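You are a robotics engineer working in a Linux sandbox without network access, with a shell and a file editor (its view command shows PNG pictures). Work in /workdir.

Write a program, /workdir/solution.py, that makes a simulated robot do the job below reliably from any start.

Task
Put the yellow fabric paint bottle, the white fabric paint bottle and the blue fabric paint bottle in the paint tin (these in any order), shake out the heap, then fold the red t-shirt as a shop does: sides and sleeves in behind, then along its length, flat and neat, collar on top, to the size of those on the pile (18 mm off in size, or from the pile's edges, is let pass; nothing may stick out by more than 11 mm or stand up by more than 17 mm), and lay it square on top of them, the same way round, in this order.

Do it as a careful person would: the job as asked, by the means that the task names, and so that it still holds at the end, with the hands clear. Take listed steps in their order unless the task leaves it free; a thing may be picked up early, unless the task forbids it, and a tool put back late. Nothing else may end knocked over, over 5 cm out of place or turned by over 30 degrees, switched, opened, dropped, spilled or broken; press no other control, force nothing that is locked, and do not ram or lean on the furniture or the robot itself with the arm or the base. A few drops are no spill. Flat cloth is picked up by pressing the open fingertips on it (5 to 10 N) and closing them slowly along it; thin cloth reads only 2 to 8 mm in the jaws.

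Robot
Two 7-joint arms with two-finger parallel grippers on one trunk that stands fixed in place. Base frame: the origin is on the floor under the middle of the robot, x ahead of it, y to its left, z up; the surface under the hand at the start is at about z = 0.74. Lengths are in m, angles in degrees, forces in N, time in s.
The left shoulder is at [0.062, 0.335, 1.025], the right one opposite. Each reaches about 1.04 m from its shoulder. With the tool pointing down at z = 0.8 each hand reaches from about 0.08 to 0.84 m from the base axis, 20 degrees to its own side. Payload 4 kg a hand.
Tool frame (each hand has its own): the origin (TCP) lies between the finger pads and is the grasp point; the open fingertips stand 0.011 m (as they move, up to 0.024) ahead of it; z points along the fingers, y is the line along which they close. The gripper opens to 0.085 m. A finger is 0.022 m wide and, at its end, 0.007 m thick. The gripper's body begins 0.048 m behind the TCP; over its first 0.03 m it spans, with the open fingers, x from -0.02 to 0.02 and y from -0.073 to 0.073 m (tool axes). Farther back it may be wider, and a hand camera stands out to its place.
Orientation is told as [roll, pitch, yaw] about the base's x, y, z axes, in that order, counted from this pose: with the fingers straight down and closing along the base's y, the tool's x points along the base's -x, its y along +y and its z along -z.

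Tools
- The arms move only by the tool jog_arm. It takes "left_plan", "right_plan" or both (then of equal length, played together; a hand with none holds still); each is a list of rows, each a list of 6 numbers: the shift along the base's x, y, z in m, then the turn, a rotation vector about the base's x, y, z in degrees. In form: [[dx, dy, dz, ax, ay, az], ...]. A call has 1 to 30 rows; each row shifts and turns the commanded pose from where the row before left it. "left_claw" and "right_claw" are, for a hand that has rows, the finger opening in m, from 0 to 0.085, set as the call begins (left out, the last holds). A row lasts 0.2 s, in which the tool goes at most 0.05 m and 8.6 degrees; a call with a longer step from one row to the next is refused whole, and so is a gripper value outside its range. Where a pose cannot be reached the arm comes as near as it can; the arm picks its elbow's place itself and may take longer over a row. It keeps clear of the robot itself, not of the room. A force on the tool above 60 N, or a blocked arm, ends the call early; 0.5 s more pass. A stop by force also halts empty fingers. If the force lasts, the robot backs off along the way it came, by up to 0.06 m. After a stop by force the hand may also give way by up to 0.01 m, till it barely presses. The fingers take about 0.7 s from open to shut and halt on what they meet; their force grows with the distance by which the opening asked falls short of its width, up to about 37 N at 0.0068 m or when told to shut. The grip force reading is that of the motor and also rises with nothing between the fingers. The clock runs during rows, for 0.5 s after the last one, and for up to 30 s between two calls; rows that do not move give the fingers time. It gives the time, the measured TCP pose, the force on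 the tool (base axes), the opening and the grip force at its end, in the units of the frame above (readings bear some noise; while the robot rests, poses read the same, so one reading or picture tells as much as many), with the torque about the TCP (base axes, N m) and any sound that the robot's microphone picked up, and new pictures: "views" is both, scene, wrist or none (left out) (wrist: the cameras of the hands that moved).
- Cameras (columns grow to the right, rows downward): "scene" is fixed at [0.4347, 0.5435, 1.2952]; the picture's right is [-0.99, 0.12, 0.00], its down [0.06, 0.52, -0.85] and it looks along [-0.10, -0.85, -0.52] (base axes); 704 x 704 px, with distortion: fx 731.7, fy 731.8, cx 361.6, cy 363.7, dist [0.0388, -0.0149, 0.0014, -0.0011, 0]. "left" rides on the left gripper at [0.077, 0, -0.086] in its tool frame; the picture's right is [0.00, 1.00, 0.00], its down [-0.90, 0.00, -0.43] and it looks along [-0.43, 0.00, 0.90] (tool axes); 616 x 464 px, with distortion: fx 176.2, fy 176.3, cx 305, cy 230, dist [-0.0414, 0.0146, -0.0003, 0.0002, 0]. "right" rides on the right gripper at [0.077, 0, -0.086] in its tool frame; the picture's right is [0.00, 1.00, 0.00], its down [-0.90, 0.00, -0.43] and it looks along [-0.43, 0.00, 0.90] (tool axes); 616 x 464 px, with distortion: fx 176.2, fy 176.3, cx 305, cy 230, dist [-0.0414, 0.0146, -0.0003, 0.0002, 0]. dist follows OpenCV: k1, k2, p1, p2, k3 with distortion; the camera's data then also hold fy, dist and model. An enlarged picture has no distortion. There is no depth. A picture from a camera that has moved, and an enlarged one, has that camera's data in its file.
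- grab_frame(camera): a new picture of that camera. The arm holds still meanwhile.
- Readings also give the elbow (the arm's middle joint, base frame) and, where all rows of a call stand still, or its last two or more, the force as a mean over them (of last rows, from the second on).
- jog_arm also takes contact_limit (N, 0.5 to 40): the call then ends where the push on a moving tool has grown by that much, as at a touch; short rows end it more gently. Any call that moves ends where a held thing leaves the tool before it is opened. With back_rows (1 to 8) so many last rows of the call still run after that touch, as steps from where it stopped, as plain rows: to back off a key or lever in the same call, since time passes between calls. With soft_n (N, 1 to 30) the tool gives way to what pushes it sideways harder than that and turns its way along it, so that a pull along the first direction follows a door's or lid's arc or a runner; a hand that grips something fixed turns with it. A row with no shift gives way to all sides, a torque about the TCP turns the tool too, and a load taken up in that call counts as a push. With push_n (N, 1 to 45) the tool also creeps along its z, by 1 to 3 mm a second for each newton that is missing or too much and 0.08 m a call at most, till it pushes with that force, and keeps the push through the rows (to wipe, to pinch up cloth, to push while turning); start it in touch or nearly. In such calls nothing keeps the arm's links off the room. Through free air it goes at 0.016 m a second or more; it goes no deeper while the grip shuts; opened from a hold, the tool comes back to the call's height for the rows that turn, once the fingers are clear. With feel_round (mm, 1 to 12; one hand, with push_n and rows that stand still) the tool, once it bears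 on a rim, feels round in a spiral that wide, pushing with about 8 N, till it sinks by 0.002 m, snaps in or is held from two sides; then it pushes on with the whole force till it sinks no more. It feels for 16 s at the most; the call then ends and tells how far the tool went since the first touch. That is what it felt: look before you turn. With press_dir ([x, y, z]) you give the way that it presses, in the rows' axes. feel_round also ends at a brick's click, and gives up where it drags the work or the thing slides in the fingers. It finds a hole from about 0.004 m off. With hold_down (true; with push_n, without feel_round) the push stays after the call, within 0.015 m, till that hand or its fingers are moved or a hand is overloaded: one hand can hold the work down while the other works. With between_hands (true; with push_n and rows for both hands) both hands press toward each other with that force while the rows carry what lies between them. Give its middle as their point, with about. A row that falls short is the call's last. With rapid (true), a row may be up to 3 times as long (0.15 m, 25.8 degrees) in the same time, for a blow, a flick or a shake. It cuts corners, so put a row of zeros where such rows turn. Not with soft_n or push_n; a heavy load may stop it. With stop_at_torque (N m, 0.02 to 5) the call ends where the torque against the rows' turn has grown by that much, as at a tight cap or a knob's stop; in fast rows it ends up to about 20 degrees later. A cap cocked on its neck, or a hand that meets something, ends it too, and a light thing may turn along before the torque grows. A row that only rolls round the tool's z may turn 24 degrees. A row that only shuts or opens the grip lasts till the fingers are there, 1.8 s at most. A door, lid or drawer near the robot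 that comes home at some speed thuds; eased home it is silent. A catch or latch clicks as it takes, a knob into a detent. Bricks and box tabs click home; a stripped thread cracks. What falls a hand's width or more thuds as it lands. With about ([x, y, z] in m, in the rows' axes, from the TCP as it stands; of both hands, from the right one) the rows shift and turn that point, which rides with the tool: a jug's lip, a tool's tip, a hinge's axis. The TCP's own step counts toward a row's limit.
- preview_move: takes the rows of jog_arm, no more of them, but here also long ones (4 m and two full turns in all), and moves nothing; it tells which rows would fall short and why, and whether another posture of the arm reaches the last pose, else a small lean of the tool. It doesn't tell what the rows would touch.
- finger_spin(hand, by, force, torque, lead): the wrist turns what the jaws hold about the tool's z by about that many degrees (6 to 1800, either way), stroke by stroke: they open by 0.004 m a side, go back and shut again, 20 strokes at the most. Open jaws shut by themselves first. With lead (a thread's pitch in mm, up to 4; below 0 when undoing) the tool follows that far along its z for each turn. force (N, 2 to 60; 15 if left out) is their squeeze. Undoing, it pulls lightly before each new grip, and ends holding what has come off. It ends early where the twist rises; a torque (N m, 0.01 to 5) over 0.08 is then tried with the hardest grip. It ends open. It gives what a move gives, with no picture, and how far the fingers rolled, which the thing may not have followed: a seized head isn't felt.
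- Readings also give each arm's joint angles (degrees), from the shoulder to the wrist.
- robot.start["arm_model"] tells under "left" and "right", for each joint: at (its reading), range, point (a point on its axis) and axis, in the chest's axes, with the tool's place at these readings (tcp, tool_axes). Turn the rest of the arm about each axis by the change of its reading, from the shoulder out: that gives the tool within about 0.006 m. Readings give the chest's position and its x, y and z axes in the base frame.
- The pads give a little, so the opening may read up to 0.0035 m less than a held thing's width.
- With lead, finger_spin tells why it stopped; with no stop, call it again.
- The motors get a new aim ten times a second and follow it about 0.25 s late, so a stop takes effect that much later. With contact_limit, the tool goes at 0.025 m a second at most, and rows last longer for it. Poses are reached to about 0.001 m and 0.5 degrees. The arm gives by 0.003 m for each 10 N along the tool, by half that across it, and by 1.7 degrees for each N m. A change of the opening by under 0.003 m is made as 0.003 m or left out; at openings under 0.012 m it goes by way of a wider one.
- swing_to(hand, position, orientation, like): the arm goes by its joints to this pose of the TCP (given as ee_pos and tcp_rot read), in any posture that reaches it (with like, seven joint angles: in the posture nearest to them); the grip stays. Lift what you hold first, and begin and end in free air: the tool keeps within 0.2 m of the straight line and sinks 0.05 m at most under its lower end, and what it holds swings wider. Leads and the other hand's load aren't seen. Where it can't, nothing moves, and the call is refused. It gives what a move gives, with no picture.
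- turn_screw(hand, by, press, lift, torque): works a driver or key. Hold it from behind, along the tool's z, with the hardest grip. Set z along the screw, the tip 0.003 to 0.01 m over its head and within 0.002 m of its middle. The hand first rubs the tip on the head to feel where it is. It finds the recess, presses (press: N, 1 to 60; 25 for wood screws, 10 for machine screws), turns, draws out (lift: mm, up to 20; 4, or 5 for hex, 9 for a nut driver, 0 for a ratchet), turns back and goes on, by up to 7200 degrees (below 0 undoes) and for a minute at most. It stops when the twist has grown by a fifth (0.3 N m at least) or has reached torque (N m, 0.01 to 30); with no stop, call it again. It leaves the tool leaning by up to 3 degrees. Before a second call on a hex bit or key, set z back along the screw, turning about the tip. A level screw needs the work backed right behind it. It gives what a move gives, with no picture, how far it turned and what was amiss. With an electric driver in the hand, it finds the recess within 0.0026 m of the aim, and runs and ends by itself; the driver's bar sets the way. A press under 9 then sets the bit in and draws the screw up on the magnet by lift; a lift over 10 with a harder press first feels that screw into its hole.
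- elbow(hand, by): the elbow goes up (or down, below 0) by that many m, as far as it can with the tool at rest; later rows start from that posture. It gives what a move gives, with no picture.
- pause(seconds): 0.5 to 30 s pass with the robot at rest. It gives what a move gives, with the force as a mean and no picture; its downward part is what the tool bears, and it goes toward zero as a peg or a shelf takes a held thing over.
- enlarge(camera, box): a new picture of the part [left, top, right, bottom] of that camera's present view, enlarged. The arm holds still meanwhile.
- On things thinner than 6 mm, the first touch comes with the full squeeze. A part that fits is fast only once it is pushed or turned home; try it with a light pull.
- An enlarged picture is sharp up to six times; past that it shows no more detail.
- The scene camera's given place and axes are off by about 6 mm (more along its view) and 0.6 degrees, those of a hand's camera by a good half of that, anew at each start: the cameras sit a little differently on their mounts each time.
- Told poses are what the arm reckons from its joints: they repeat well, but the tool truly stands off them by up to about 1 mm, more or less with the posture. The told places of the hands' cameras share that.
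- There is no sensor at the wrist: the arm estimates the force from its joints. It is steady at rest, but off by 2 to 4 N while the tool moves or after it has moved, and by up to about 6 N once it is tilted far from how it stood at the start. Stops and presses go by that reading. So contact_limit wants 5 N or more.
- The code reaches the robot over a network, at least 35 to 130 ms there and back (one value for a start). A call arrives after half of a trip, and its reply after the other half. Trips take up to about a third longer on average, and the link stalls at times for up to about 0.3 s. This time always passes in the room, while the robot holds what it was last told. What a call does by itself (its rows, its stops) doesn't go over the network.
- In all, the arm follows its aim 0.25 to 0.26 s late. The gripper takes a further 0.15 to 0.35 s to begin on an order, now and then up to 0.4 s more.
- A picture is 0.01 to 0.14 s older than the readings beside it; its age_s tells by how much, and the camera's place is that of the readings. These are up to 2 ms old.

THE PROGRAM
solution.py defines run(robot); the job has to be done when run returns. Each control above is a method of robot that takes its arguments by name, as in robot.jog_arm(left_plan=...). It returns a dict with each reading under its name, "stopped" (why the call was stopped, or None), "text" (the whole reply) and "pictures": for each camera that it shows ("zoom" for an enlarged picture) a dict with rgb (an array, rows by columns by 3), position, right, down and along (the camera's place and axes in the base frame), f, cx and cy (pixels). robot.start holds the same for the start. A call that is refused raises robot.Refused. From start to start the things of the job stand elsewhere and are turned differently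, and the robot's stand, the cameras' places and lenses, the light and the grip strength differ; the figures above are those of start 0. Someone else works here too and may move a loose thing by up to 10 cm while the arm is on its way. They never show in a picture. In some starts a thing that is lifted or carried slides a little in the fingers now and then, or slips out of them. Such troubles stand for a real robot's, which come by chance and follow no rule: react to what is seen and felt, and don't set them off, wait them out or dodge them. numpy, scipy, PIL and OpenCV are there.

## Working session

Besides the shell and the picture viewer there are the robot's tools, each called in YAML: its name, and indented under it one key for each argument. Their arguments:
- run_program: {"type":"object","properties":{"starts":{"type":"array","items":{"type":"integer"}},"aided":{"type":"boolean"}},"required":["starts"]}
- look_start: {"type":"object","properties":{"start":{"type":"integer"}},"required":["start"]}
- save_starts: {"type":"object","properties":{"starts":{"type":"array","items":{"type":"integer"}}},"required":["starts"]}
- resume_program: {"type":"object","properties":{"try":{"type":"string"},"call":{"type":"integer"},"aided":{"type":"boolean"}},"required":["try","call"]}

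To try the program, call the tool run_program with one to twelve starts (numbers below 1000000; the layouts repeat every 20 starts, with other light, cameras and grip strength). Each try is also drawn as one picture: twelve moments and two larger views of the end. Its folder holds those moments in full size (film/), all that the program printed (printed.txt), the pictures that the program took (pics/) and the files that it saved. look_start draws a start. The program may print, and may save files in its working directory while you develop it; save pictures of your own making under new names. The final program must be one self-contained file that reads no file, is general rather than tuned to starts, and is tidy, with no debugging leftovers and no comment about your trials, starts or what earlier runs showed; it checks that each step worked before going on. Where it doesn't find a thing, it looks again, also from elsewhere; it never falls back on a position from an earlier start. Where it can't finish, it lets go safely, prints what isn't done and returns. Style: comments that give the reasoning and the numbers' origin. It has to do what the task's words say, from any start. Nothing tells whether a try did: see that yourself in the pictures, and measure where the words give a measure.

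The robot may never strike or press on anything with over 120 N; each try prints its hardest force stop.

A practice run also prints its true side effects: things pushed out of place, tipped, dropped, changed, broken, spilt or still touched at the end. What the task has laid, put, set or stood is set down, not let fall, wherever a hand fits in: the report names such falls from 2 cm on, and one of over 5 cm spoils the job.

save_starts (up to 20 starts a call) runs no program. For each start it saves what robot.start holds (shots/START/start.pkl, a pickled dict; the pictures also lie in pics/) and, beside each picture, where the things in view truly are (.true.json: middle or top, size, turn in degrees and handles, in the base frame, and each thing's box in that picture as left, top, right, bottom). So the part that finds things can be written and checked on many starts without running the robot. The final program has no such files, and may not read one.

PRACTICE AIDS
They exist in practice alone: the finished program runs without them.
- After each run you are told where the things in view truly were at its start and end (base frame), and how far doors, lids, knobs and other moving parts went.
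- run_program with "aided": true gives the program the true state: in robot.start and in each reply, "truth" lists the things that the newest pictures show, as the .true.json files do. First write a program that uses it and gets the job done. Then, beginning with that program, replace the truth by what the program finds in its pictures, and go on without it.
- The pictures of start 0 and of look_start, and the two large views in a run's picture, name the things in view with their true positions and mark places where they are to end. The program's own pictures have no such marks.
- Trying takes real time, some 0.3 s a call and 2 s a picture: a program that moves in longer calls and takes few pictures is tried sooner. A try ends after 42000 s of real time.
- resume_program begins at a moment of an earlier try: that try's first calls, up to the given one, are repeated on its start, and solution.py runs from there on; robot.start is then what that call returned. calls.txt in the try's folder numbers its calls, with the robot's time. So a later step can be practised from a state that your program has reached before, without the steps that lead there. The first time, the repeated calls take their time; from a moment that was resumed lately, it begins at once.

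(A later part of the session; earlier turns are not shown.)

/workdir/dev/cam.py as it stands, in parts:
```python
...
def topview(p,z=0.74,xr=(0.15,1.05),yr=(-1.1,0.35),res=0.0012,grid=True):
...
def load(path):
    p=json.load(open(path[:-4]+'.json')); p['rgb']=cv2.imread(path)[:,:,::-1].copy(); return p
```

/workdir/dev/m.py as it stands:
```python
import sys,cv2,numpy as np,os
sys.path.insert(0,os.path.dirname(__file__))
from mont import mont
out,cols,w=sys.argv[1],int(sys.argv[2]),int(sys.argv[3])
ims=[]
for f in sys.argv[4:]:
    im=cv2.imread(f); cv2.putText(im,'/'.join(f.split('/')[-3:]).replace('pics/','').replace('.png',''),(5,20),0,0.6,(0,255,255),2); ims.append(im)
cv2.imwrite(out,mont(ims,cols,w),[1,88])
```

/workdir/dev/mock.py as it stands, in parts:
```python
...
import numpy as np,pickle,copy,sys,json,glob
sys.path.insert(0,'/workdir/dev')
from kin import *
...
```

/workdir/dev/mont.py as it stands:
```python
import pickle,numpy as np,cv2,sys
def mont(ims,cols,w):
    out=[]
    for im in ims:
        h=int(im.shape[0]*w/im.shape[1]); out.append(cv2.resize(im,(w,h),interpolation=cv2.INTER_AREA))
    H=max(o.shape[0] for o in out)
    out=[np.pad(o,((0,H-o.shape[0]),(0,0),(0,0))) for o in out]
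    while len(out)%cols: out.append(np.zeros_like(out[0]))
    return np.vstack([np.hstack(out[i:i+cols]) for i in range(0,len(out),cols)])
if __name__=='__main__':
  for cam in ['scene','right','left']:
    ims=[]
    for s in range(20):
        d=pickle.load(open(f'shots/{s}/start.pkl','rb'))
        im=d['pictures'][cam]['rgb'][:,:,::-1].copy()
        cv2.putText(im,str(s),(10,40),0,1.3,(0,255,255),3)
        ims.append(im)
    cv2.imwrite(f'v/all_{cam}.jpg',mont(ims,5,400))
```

run_program:
  starts: [0,2,5,7,9,11]
  aided: true

```text
start 0: the program ran to its end; ended at 58 s after 25 calls; force stops 0; side effects: none; picture: runs/005_start0/film.png
truly, at the start (base frame, m): fabric paint bottle middle [0.499, 0.059, 0.784], turned -86.0 degrees; paint tin top [0.387, 0.006, 0.744], turned -86.0 degrees; fabric paint bottle middle [0.511, -0.03, 0.784], turned -86.0 degrees; fabric paint bottle middle [0.587, 0.021, 0.784], turned -86.0 degrees; red t-shirt middle [0.485, -0.362, 0.777], its own corners (two of the hem, then the upper outer ends) [[0.497, -0.43, 0.742], [0.468, -0.385, 0.742], [0.475, -0.252, 0.741], [0.548, -0.376, 0.745]], the middle of its top edge [0.492, -0.328, 0.798], 16% lying open; mixing board middle [0.542, 0.017, 0.742], turned -86.0 degrees; paint tin middle [0.387, 0.006, 0.757], turned -86.0 degrees
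truly, at the end (base frame, m): fabric paint bottle middle [0.499, 0.059, 0.784], turned -86.0 degrees; paint tin top [0.387, 0.006, 0.744], turned -86.0 degrees; fabric paint bottle middle [0.511, -0.03, 0.784], turned -86.0 degrees; fabric paint bottle middle [0.587, 0.021, 0.784], turned -86.0 degrees; red t-shirt middle [0.72, -0.308, 0.746], its own corners (two of the hem, then the upper outer ends) [[0.526, -0.106, 0.756], [0.491, -0.416, 0.751], [0.815, -0.563, 0.741], [0.822, -0.066, 0.758]], the middle of its top edge [0.736, -0.32, 0.746], 71% lying open; mixing board middle [0.542, 0.017, 0.742], turned -86.0 degrees; paint tin middle [0.387, 0.006, 0.757], turned -86.0 degrees

start 2: the program ran to its end; ended at 80 s after 37 calls; force stops 0; side effects: none; picture: runs/005_start2/film.png
truly, at the start (base frame, m): fabric paint bottle middle [0.5, 0.06, 0.784], turned -90.0 degrees; paint tin top [0.346, 0.017, 0.744], turned -108.0 degrees; fabric paint bottle middle [0.505, -0.03, 0.784], turned -90.0 degrees; fabric paint bottle middle [0.585, 0.015, 0.784], turned -90.0 degrees; red t-shirt middle [0.465, -0.338, 0.777], its own corners (two of the hem, then the upper outer ends) [[0.453, -0.27, 0.742], [0.483, -0.314, 0.742], [0.475, -0.447, 0.741], [0.402, -0.324, 0.745]], the middle of its top edge [0.458, -0.372, 0.798], 16% lying open; mixing board middle [0.54, 0.015, 0.742], turned -90.0 degrees; paint tin middle [0.346, 0.017, 0.757], turned -108.0 degrees
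truly, at the end (base frame, m): fabric paint bottle middle [0.5, 0.06, 0.784], turned -90.0 degrees; paint tin top [0.346, 0.017, 0.744], turned -108.0 degrees; fabric paint bottle middle [0.505, -0.03, 0.784], turned -90.0 degrees; fabric paint bottle middle [0.585, 0.015, 0.784], turned -90.0 degrees; red t-shirt middle [0.722, -0.288, 0.745], its own corners (two of the hem, then the upper outer ends) [[0.503, -0.105, 0.751], [0.492, -0.44, 0.753], [0.791, -0.551, 0.746], [0.833, -0.029, 0.758]], the middle of its top edge [0.738, -0.291, 0.746], 72% lying open; mixing board middle [0.54, 0.015, 0.742], turned -90.0 degrees; paint tin middle [0.346, 0.017, 0.757], turned -108.0 degrees

start 5: the program ran to its end; ended at 83 s after 34 calls; force stops 1, the hardest at 71 N; side effects: none; picture: runs/005_start5/film.png
truly, at the start (base frame, m): fabric paint bottle middle [0.493, 0.029, 0.784], turned -87.0 degrees; paint tin top [0.344, 0.018, 0.744], turned -112.0 degrees; fabric paint bottle middle [0.503, -0.06, 0.784], turned -87.0 degrees; fabric paint bottle middle [0.581, -0.011, 0.784], turned -87.0 degrees; red t-shirt middle [0.485, -0.362, 0.777], its own corners (two of the hem, then the upper outer ends) [[0.497, -0.43, 0.742], [0.468, -0.385, 0.742], [0.475, -0.252, 0.741], [0.548, -0.376, 0.745]], the middle of its top edge [0.492, -0.328, 0.798], 16% lying open; paint tin middle [0.344, 0.018, 0.757], turned -112.0 degrees; mixing board middle [0.536, -0.013, 0.742], turned -87.0 degrees
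truly, at the end (base frame, m): fabric paint bottle middle [0.492, 0.031, 0.784], turned -87.0 degrees; paint tin top [0.344, 0.018, 0.744], turned -112.0 degrees; fabric paint bottle middle [0.493, -0.001, 0.76], turned 113.0 degrees; fabric paint bottle middle [0.581, -0.011, 0.784], turned -87.0 degrees; red t-shirt middle [0.527, -0.316, 0.75], its own corners (two of the hem, then the upper outer ends) [[0.464, -0.028, 0.751], [0.627, -0.259, 0.765], [0.502, -0.561, 0.741], [0.666, -0.221, 0.741]], the middle of its top edge [0.559, -0.464, 0.742], 45% lying open; mixing board middle [0.536, -0.013, 0.742], turned -87.0 degrees; paint tin middle [0.344, 0.018, 0.757], turned -112.0 degrees

start 7: the program ran to its end; ended at 72 s after 33 calls; force stops 0; side effects: none; picture: runs/005_start7/film.png
truly, at the start (base frame, m): fabric paint bottle middle [0.496, 0.028, 0.784], turned -84.0 degrees; paint tin top [0.37, -0.046, 0.744], turned -76.0 degrees; fabric paint bottle middle [0.51, -0.061, 0.784], turned -84.0 degrees; fabric paint bottle middle [0.585, -0.008, 0.784], turned -84.0 degrees; red t-shirt middle [0.484, -0.34, 0.775], its own corners (two of the hem, then the upper outer ends) [[0.404, -0.335, 0.742], [0.479, -0.317, 0.741], [0.501, -0.438, 0.741], [0.423, -0.267, 0.743]], the middle of its top edge [0.575, -0.393, 0.741], 17% lying open; mixing board middle [0.54, -0.013, 0.742], turned -84.0 degrees; folded green t-shirt middle [0.437, -0.669, 0.777], turned -96.0 degrees; folded blue t-shirt middle [0.443, -0.673, 0.756], turned -97.0 degrees; shirt tray middle [0.441, -0.67, 0.747], turned -96.0 degrees; paint tin middle [0.37, -0.046, 0.757], turned -76.0 degrees
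truly, at the end (base frame, m): fabric paint bottle middle [0.496, 0.028, 0.784], turned -84.0 degrees; paint tin top [0.37, -0.046, 0.744], turned -76.0 degrees; fabric paint bottle middle [0.51, -0.061, 0.784], turned -84.0 degrees; fabric paint bottle middle [0.585, -0.008, 0.784], turned -84.0 degrees; red t-shirt middle [0.703, -0.28, 0.748], its own corners (two of the hem, then the upper outer ends) [[0.535, -0.384, 0.754], [0.767, -0.571, 0.742], [0.512, -0.322, 0.745], [0.733, -0.089, 0.758]], the middle of its top edge [0.681, -0.091, 0.742], 54% lying open; mixing board middle [0.54, -0.013, 0.742], turned -84.0 degrees; paint tin middle [0.37, -0.046, 0.757], turned -76.0 degrees

start 9: the program ran to its end; ended at 81 s after 39 calls; force stops 0; side effects: none; picture: runs/005_start9/film.png
truly, at the start (base frame, m): fabric paint bottle middle [0.5, 0.06, 0.784], turned -90.0 degrees; paint tin top [0.373, 0.039, 0.744], turned -110.0 degrees; fabric paint bottle middle [0.505, -0.03, 0.784], turned -90.0 degrees; fabric paint bottle middle [0.585, 0.015, 0.784], turned -90.0 degrees; red t-shirt middle [0.484, -0.34, 0.775], its own corners (two of the hem, then the upper outer ends) [[0.404, -0.335, 0.742], [0.479, -0.317, 0.741], [0.501, -0.438, 0.741], [0.423, -0.267, 0.743]], the middle of its top edge [0.575, -0.393, 0.741], 17% lying open; paint tin middle [0.373, 0.039, 0.757], turned -110.0 degrees; mixing board middle [0.54, 0.015, 0.742], turned -90.0 degrees; folded green t-shirt middle [0.423, -0.644, 0.777], turned -100.0 degrees; folded blue t-shirt middle [0.43, -0.651, 0.756], turned -102.0 degrees; shirt tray middle [0.427, -0.644, 0.747], turned -101.0 degrees
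truly, at the end (base frame, m): fabric paint bottle middle [0.5, 0.06, 0.784], turned -90.0 degrees; paint tin top [0.373, 0.039, 0.744], turned -110.0 degrees; fabric paint bottle middle [0.505, -0.03, 0.784], turned -90.0 degrees; fabric paint bottle middle [0.585, 0.015, 0.784], turned -90.0 degrees; red t-shirt middle [0.324, -0.159, 0.755], its own corners (two of the hem, then the upper outer ends) [[0.219, -0.303, 0.743], [0.389, -0.168, 0.75], [0.35, -0.173, 0.765], [0.492, -0.267, 0.744]], the middle of its top edge [0.452, -0.039, 0.754], 34% lying open; mixing board middle [0.54, 0.015, 0.742], turned -90.0 degrees; paint tin middle [0.373, 0.039, 0.757], turned -110.0 degrees

start 11: the program ran to its end; ended at 61 s after 31 calls; force stops 0; side effects: none; picture: runs/005_start11/film.png
truly, at the start (base frame, m): fabric paint bottle middle [0.491, 0.046, 0.784], turned -74.0 degrees; paint tin top [0.36, -0.011, 0.744], turned -66.0 degrees; fabric paint bottle middle [0.52, -0.039, 0.784], turned -74.0 degrees; fabric paint bottle middle [0.585, 0.026, 0.784], turned -74.0 degrees; red t-shirt middle [0.466, -0.36, 0.775], its own corners (two of the hem, then the upper outer ends) [[0.547, -0.364, 0.742], [0.471, -0.383, 0.741], [0.45, -0.262, 0.741], [0.527, -0.433, 0.743]], the middle of its top edge [0.375, -0.307, 0.741], 17% lying open; paint tin middle [0.36, -0.011, 0.757], turned -66.0 degrees; mixing board middle [0.541, 0.014, 0.742], turned -74.0 degrees
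truly, at the end (base frame, m): fabric paint bottle middle [0.491, 0.046, 0.784], turned -74.0 degrees; paint tin top [0.36, -0.011, 0.744], turned -66.0 degrees; fabric paint bottle middle [0.52, -0.039, 0.784], turned -74.0 degrees; fabric paint bottle middle [0.585, 0.026, 0.784], turned -74.0 degrees; red t-shirt middle [0.336, -0.458, 0.768], its own corners (two of the hem, then the upper outer ends) [[0.37, -0.448, 0.768], [0.44, -0.462, 0.742], [0.374, -0.46, 0.741], [0.411, -0.503, 0.774]], the middle of its top edge [0.229, -0.387, 0.768], 15% lying open; mixing board middle [0.541, 0.014, 0.742], turned -74.0 degrees; paint tin middle [0.36, -0.011, 0.757], turned -66.0 degrees
```

```bash
cd /workdir; cut -c1-200 runs/005_start2/log.txt | grep -v shirt; ls runs/005_start2/pics/*.png | xargs -n1 basename | tr '\n' ' '; for s in 0 5 7 9 11; do grep -E "^survey" runs/005_start$s/log.txt | tail -1 | cut -c1-40; done
```

```text
swing    t=8.0 real=18  | l [0.55, 0.2, 1.05] F[0.4, -1.1, 1.5] w0.0851 | r [0.458, -0.291, 1.017] F[-0.4, 0.0, 0.1] w0.0851
    [15.6, 27.5, 1.3, 69.6, -0.5, 82.8, 1.4]
swing    t=15.4 real=40  | l [0.55, 0.2, 1.05] F[-0.1, -0.5, 1.4] w0.0851 | r [0.48, -0.35, 1.0] F[0.1, -0.6, -0.4] w0.0851
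    [-2.8, 17.8, 0.3, 93.8, -0.3, 68.6, 3.2]
topinch  t=18.6 real=61  | l [0.55, 0.2, 1.05] F[0.4, -0.5, 1.1] w0.0851 | r [0.473, -0.427, 0.769] F[-0.7, -0.9, 0.1] w0.0503
press    t=19.8 real=92  | l [0.55, 0.2, 1.05] F[0.3, -0.6, 1.1] w0.0851 | r [0.474, -0.427, 0.764] F[-0.2, -0.8, 4.9] w0.0507
grip     t=25.4 real=328  | l [0.55, 0.2, 1.05] F[0.4, -0.3, 1.0] w0.0851 | r [0.475, -0.428, 0.767] F[0.8, 0.7, 7.2] w0.0059
hang     t=28.8 real=447  | l [0.62, 0.42, 1.121] F[1.0, 1.0, 3.4] w0.0851 | r [0.618, -0.079, 1.396] F[0.8, -1.1, -0.4] w0.0056
drag     t=34.0 real=590  | l [0.64, -0.08, 0.999] F[-1.6, 1.4, 2.0] w0.0851 | r [0.72, -0.66, 0.861] F[-0.4, -0.4, -0.9] w0.0056
tail [ 0.608 -0.17 ] [ 0.61297191 -0.19116854] 0.5026370459884553
topinch  t=36.8 real=655  | l [0.609, -0.189, 0.77] F[-0.7, 1.3, 3.6] w0.0503 | r [0.72, -0.66, 0.861] F[-0.2, 0.2, -0.5] w0.0056
press    t=38.0 real=682  | l [0.609, -0.189, 0.766] F[0.1, 0.8, 3.5] w0.0503 | r [0.72, -0.66, 0.861] F[-0.2, 0.2, -0.5] w0.0056
grip     t=41.3 real=766  | l [0.61, -0.192, 0.768] F[-0.3, 0.9, 6.9] w0.0041 | r [0.72, -0.66, 0.861] F[-0.2, 0.3, -0.5] w0.0056
spread   t=44.7 real=853  | l [0.34, -0.049, 1.244] F[0.0, 0.6, 1.4] w0.0041 | r [0.34, -0.549, 1.25] F[-0.4, 0.3, -0.3] w0.0056
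shake    t=46.8 real=904  | l [0.34, -0.05, 1.243] F[-1.3, -0.1, 0.7] w0.0041 | r [0.339, -0.549, 1.249] F[-0.9, 0.4, -0.8] w0.0056
lay      t=50.8 real=1013  | l [0.76, -0.052, 0.78] F[-1.0, 1.7, 1.1] w0.0041 | r [0.76, -0.549, 0.78] F[-0.8, 0.4, -1.4] w0.0056
grip     t=52.7 real=1057  | l [0.76, -0.052, 0.78] F[-0.1, 1.7, 1.8] w0.0603 | r [0.76, -0.548, 0.78] F[-0.6, 0.2, -1.1] w0.0596
survey   t=54.9 real=1084  | l [0.55, 0.15, 1.05] F[-0.3, 0.2, 0.6] w0.0851 | r [0.549, -0.3, 1.099] F[0.7, -0.9, -1.5] w0.0851
topinch  t=58.6 real=1103  | l [0.481, -0.186, 0.769] F[-1.7, -0.3, 1.2] w0.0503 | r [0.773, -0.548, 0.769] F[-0.4, 1.4, 0.1] w0.0503
press    t=59.8 real=1124  | l [0.481, -0.186, 0.764] F[0.5, -0.2, 3.0] w0.0503 | r [0.775, -0.548, 0.763] F[-1.4, -0.7, 3.7] w0.0503
grip     t=65.5 real=1258  | l [0.482, -0.186, 0.766] F[0.2, 1.1, 6.9] w0.0056 | r [0.777, -0.547, 0.767] F[-0.4, 0.2, 6.4] w0.0041
spread   t=68.3 real=1322  | l [0.338, -0.049, 1.248] F[-1.0, 0.3, -0.3] w0.0056 | r [0.337, -0.55, 1.244] F[-0.1, 1.8, -0.8] w0.0041
shake    t=70.5 real=1365  | l [0.339, -0.049, 1.247] F[-0.9, -0.7, 1.4] w0.0056 | r [0.338, -0.55, 1.244] F[-0.8, 0.7, -1.2] w0.0041
lay      t=74.2 real=1455  | l [0.8, -0.051, 0.778] F[-2.0, -2.1, 1.9] w0.0044 | r [0.8, -0.548, 0.778] F[1.2, 3.1, 0.6] w0.0041
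grip     t=76.1 real=1489  | l [0.8, -0.05, 0.78] F[0.1, 1.7, 1.1] w0.0607 | r [0.8, -0.55, 0.78] F[0.0, -1.0, -0.3] w0.0603
survey   t=79.0 real=1513  | l [0.55, 0.15, 1.049] F[0.0, -1.0, 0.4] w0.0851 | r [0.55, -0.3, 1.1] F[0.5, -0.6, -0.5] w0.0851
000_left.png 000_right.png 000_scene.png 005_zoom.png 008_right.png 010_left.png 010_right.png 010_scene.png 011_left.png 011_right.png 011_scene.png 012_zoom.png 015_left.png 017_left.png 017_right.png 017_scene.png 019_scene.png 020_left.png 020_right.png 020_scene.png 022_left.png 022_right.png 022_scene.png 023_zoom.png 024_zoom.png 025_zoom.png 026_zoom.png 027_zoom.png 030_left.png 030_right.png 032_left.png 032_right.png 032_scene.png 034_scene.png 035_left.png 035_right.png 035_scene.png 037_left.png 037_right.png 037_scene.png 038_zoom.png 039_zoom.png 040_zoom.png 041_zoom.png 042_zoom.png survey   t=57.3 real=1158  | l [0.55, 0.
survey   t=81.8 real=1690  | l [0.545, 0
survey   t=71.2 real=1665  | l [0.55, 0.
survey   t=81.1 real=2135  | l [0.55, 0.
survey   t=60.1 real=1422  | l [0.55, 0.
```

```bash
cd /workdir; cat > dev/tv.py <<'E'
"""tv.py out cols width files... : rectified top views"""
import sys; sys.path.insert(0,'/workdir/dev')
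from cam import *; from mont import mont
ims=[]
for f in sys.argv[4:]:
    im=topview(load(f),0.745,(0.2,1.0),(-0.75,0.15),0.9/int(sys.argv[3])); cv2.putText(im,f.split('/')[1][2:]+'/'+f.split('/')[-1][:-4],(30,35),0,0.6,(0,255,255),2); ims.append(im)
cv2.imwrite(sys.argv[1],mont(ims,int(sys.argv[2]),int(sys.argv[3])),[1,88])
E
cat > /tmp/a.py <<'E'
import glob,json,sys
out=[]
for s in (0,2,5,7,9,11):
    for f in sorted(glob.glob(f'runs/005_start{s}/pics/*zoom.json')):
        j=json.load(open(f))
        if 340<j['f']<360 and j['position'][2]>1.17: out.append(f[:-4]+'png')
print(*out)
E
python3 dev/tv.py v/a.jpg 3 600 $(python3 /tmp/a.py)
```

```text
Traceback (most recent call last):
  File "/workdir/dev/tv.py", line 7, in <module>
    cv2.imwrite(sys.argv[1],mont(ims,int(sys.argv[2]),int(sys.argv[3])),[1,88])
                            ~~~~^^^^^^^^^^^^^^^^^^^^^^^^^^^^^^^^^^^^^^^
  File "/workdir/dev/mont.py", line 6, in mont
    H=max(o.shape[0] for o in out)
ValueError: max() iterable argument is empty
```

View /workdir/v/a.jpg

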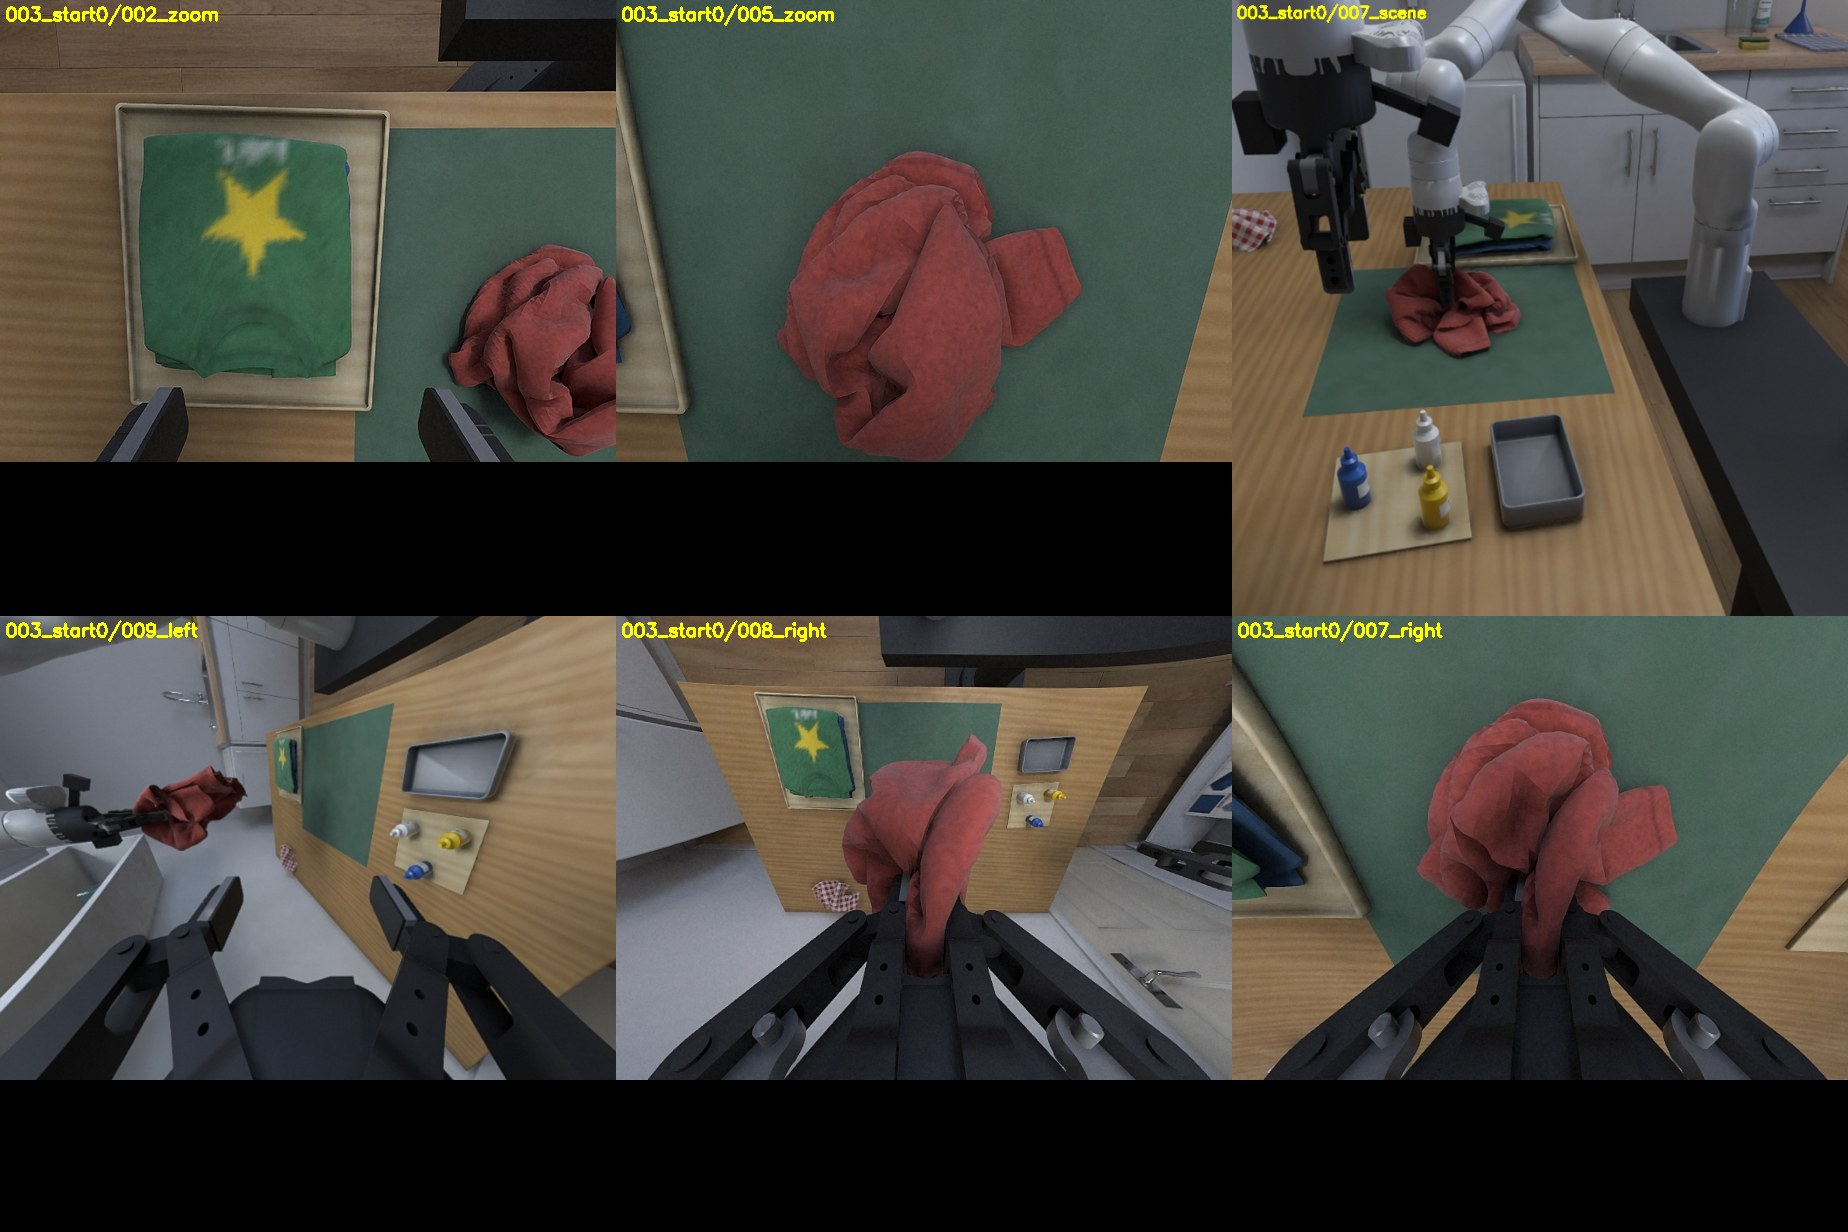

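```bash
cd /workdir; sed -i 's/340<j\[.f.\]<360/300<j["f"]<400/' /tmp/a.py; cat runs/005_start2/pics/023_zoom.json; python3 dev/tv.py v/a.jpg 3 600 $(python3 /tmp/a.py)
```

```text
{"position": [0.608, -0.2991, 1.2004], "right": [0.0001, -1.0, 0.0013], "down": [-0.9659, 0.0002, 0.2591], "along": [-0.2591, -0.0012, -0.9659], "f": 340.0, "cx": 308.1, "cy": 376.6, "age_s": 0.031}
```

View /workdir/v/a.jpg

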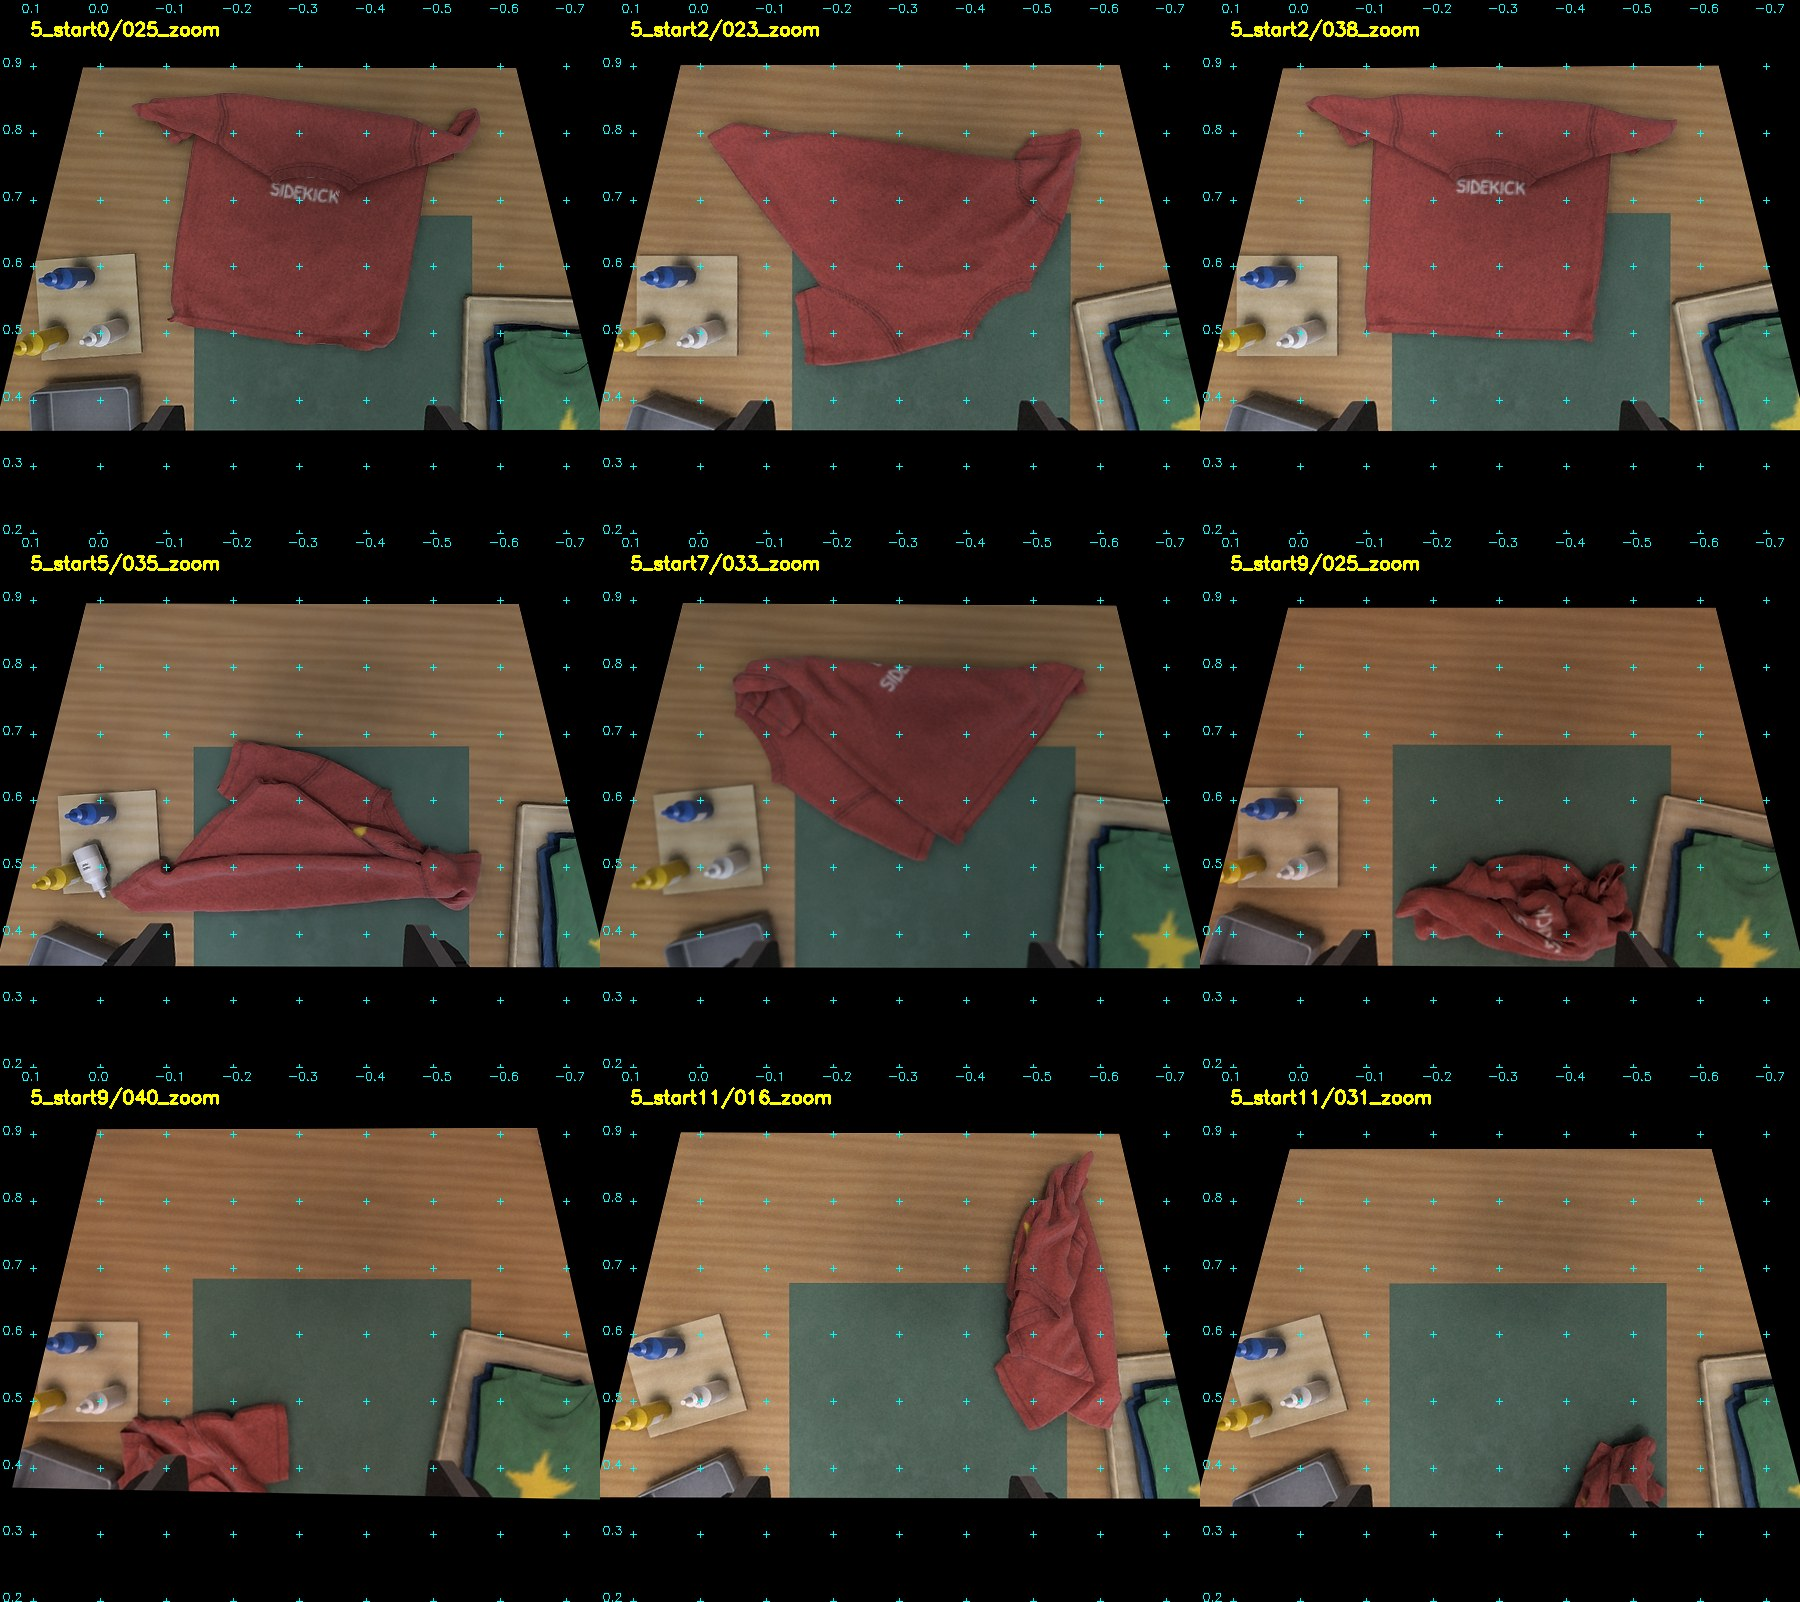

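```bash
cd /workdir; for s in 9 11 5; do echo == $s; cut -c1-230 runs/005_start$s/log.txt | grep -vE "^ +\[|swing|topinch" | sed -E 's/F\[[^]]*, ([^],]*)\]/Fz\1/g; s/real=[0-9]+//' | awk '/shirt/{ if(p) print; p=0; next} {print; p=($1=="hang"||$1=="shake"||$1=="drag")}' | cut -c1-170 | head -$([ $s = 5 ] && echo 22 || echo 12); done
```

```text
== 9
press    t=20.2   | l [0.55, 0.2, 1.05] Fz0.0 w0.0853 | r [0.499, -0.418, 0.77] Fz5.6 w0.0508
grip     t=23.7   | l [0.55, 0.2, 1.05] Fz0.4 w0.0853 | r [0.5, -0.418, 0.774] Fz8.8 w0.0125
hang     t=26.9   | l [0.62, 0.42, 1.119] Fz1.5 w0.0853 | r [0.617, -0.079, 1.396] Fz-2.6 w0.0104
      shirt [[0.689, -0.106, 1.23], [0.628, -0.084, 1.257], [0.668, -0.061, 1.384], [0.667, -0.17, 1.111]] neck [0.628, -0.056, 1.126] open 0.11 top 1.403
shake    t=30.7   | l [0.62, 0.42, 1.119] Fz0.4 w0.0853 | r [0.617, -0.08, 1.395] Fz-1.3 w0.0104
      shirt [[0.687, -0.105, 1.227], [0.627, -0.085, 1.255], [0.668, -0.062, 1.383], [0.661, -0.146, 1.105]] neck [0.624, -0.061, 1.125] open 0.1 top 1.402
drag     t=35.7   | l [0.64, -0.08, 1.0] Fz-1.7 w0.0853 | r [0.682, -0.434, 0.86] Fz0.9 w0.0099
      shirt [[0.656, -0.375, 0.742], [0.601, -0.393, 0.755], [0.709, -0.448, 0.811], [0.609, -0.313, 0.742]] neck [0.603, -0.261, 0.742] open 0.16 top 0.877
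tail [ 0.488 -0.299] [ 0.50837288 -0.30608475] 0.23610506621908373
press    t=40.1   | l [0.506, -0.304, 0.764] Fz4.5 w0.0505 | r [0.683, -0.434, 0.86] Fz0.8 w0.0099
grip     t=42.6   | l [0.507, -0.305, 0.767] Fz6.9 w0.0041 | r [0.682, -0.434, 0.86] Fz0.7 w0.0099
spread   t=46.0   | l [0.778, -0.175, 1.242] Fz0.6 w0.0041 | r [0.779, -0.424, 1.249] Fz-1.7 w0.0099
== 11
press    t=20.4   | l [0.451, -0.279, 0.767] Fz4.7 w0.0508 | r [0.514, -0.417, 0.769] Fz5.3 w0.0505
grip     t=23.0   | l [0.452, -0.282, 0.769] Fz8.0 w0.0067 | r [0.514, -0.416, 0.77] Fz6.8 w0.0113
spread   t=25.5  stopped in row 9 (left hand): the held thing left the tool; the commanded pose is now the measured one | l [0.339, -0.057, 1.244] Fz0.1 w0.0 | r [0.339, 
shake    t=27.6   | l [0.339, -0.057, 1.244] Fz0.1 w0.0 | r [0.339, -0.54, 1.248] Fz-1.3 w0.0107
      shirt [[0.401, -0.57, 0.972], [0.285, -0.542, 0.85], [0.329, -0.465, 0.872], [0.354, -0.558, 1.215]] neck [0.269, -0.474, 1.051] open 0.12 top 1.249
lay      t=31.4   | l [0.801, -0.06, 0.78] Fz-0.1 w0.0 | r [0.801, -0.54, 0.78] Fz1.9 w0.0107
grip     t=33.0   | l [0.8, -0.06, 0.78] Fz-1.1 w0.0603 | r [0.801, -0.54, 0.78] Fz0.2 w0.0609
survey   t=35.2   | l [0.549, 0.15, 1.05] Fz-1.6 w0.0853 | r [0.548, -0.301, 1.098] Fz-1.9 w0.0853
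press    t=41.3   | l [0.482, -0.591, 0.781] Fz13.4 w0.0505 | r [0.673, -0.528, 0.772] Fz5.1 w0.0505 left hand out of reach, approached as far as the arm can: row 1 (row 
grip     t=44.0   | l [0.48, -0.591, 0.781] Fz15.7 w0.0 | r [0.674, -0.527, 0.775] Fz6.7 w0.0081
spread   t=48.4   | l [0.781, -0.143, 1.23] Fz0.0 w0.0 | r [0.779, -0.451, 1.245] Fz-0.7 w0.0075
shake    t=50.5   | l [0.78, -0.143, 1.23] Fz0.8 w0.0 | r [0.778, -0.452, 1.245] Fz-2.0 w0.0075
== 5
press    t=20.7   | l [0.55, 0.2, 1.05] Fz-0.4 w0.0853 | r [0.476, -0.272, 0.764] Fz8.8 w0.0508
grip     t=23.4   | l [0.55, 0.2, 1.05] Fz-0.3 w0.0853 | r [0.477, -0.272, 0.768] Fz6.4 w0.004
hang     t=26.6   | l [0.62, 0.42, 1.12] Fz-2.0 w0.0853 | r [0.619, -0.08, 1.396] Fz0.1 w0.004
      shirt [[0.667, -0.064, 0.858], [0.6, -0.097, 1.035], [0.651, -0.073, 1.4], [0.56, -0.042, 0.905]] neck [0.637, -0.13, 1.142] open 0.1 top 1.413
shake    t=30.6   | l [0.62, 0.42, 1.12] Fz-2.4 w0.0853 | r [0.62, -0.08, 1.396] Fz1.0 w0.004
      shirt [[0.665, -0.044, 0.857], [0.608, -0.106, 1.033], [0.651, -0.073, 1.4], [0.561, -0.065, 0.902]] neck [0.643, -0.138, 1.143] open 0.1 top 1.412
drag     t=34.9   | l [0.64, -0.08, 1.0] Fz-1.0 w0.0853 | r [0.719, -0.661, 0.861] Fz-0.2 w0.004
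      shirt [[0.682, -0.165, 0.742], [0.643, -0.372, 0.741], [0.742, -0.678, 0.845], [0.562, -0.254, 0.745]] neck [0.657, -0.48, 0.742] open 0.41 top 0.861
tail [ 0.677 -0.161] [ 0.68244643 -0.18232143] 0.5008492787256467
press    t=39.0   | l [0.68, -0.18, 0.765] Fz5.9 w0.0504 | r [0.719, -0.661, 0.86] Fz-0.4 w0.004
grip     t=42.1   | l [0.68, -0.183, 0.768] Fz6.5 w0.0043 | r [0.719, -0.661, 0.86] Fz-0.4 w0.004
grip     t=44.5   | l [0.68, -0.183, 0.768] Fz6.6 w0.0043 | r [0.718, -0.661, 0.86] Fz-0.6 w0.0853
hang     t=48.8   | l [0.499, -0.277, 1.391] Fz-4.3 w0.004 | r [0.551, -0.65, 1.12] Fz2.8 w0.0853
      shirt [[0.505, -0.285, 1.371], [0.577, -0.281, 1.127], [0.647, -0.295, 0.897], [0.433, -0.304, 1.049]] neck [0.525, -0.309, 0.943] open 0.12 top 1.405
shake    t=52.5   | l [0.499, -0.277, 1.391] Fz-3.6 w0.004 | r [0.551, -0.65, 1.12] Fz2.0 w0.0853
      shirt [[0.505, -0.285, 1.371], [0.557, -0.285, 1.125], [0.631, -0.314, 0.894], [0.431, -0.334, 1.052]] neck [0.494, -0.312, 0.944] open 0.11 top 1.405
drag     t=57.1   | l [0.818, 0.178, 0.861] Fz-1.8 w0.004 | r [0.55, -0.3, 1.03] Fz-0.2 w0.0853
      shirt [[0.812, 0.18, 0.839], [0.756, 0.045, 0.741], [0.665, -0.281, 0.742], [0.695, -0.002, 0.741]] neck [0.582, -0.162, 0.742] open 0.38 top 0.858
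tail [ 0.62 -0.26] [ 0.62790805 -0.24404598] 0.4801184772046438
press    t=60.7   | l [0.818, 0.178, 0.861] Fz-0.7 w0.004 | r [0.628, -0.244, 0.763] Fz4.2 w0.0504
grip     t=66.4   | l [0.818, 0.178, 0.861] Fz-0.8 w0.004 | r [0.63, -0.243, 0.766] Fz6.0 w0.0047
spread   t=70.0   | l [0.78, -0.06, 1.248] Fz-3.0 w0.004 | r [0.778, -0.54, 1.245] Fz0.8 w0.0043
```

```bash
cd /workdir; for s in 0 5 7 9; do ls runs/005_start$s/pics/*.png | xargs -n1 basename | sed 's/.png//' | tr '\n' ' '; echo; done; P=runs/005_start; python3 dev/m.py v/a.jpg 4 480 ${P}2/pics/005_zoom.png ${P}2/pics/010_left.png ${P}2/pics/012_zoom.png ${P}2/pics/008_right.png  ${P}9/pics/005_zoom.png ${P}9/pics/010_left.png ${P}9/pics/012_left.png ${P}9/pics/014_zoom.png ${P}2/pics/017_left.png ${P}2/pics/017_right.png ${P}2/pics/032_left.png ${P}2/pics/035_right.png
```

```text
000_left 000_right 000_scene 005_zoom 008_right 010_left 010_right 010_scene 012_left 013_left 013_right 013_scene 014_zoom 017_left 019_left 019_right 019_scene 021_scene 022_left 022_right 022_scene 024_left 024_right 024_scene 025_zoom 026_zoom 027_zoom 028_zoom 029_zoom 
000_left 000_right 000_scene 005_zoom 008_right 010_left 010_right 010_scene 012_left 013_left 013_right 013_scene 014_zoom 017_left 020_left 020_right 020_scene 022_right 023_left 023_right 023_scene 024_zoom 027_right 029_left 029_right 029_scene 031_scene 032_left 032_right 032_scene 034_left 034_right 034_scene 035_zoom 036_zoom 037_zoom 038_zoom 039_zoom 
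000_left 000_right 000_scene 005_zoom 008_left 008_right 008_scene 010_left 011_left 011_right 011_scene 012_zoom 015_left 018_left 018_right 018_scene 020_right 021_left 021_right 021_scene 022_zoom 025_right 027_left 027_right 027_scene 029_scene 030_left 030_right 030_scene 032_left 032_right 032_scene 033_zoom 034_zoom 035_zoom 036_zoom 037_zoom 
000_left 000_right 000_scene 005_zoom 008_right 010_left 010_right 010_scene 012_left 013_left 013_right 013_scene 014_zoom 017_left 019_left 019_right 019_scene 021_scene 022_left 022_right 022_scene 024_left 024_right 024_scene 025_zoom 026_zoom 027_zoom 028_zoom 029_zoom 032_left 032_right 034_left 034_right 034_scene 036_scene 037_left 037_right 037_scene 039_left 039_right 039_scene 040_zoom 041_zoom 042_zoom 043_zoom 044_zoom 
```

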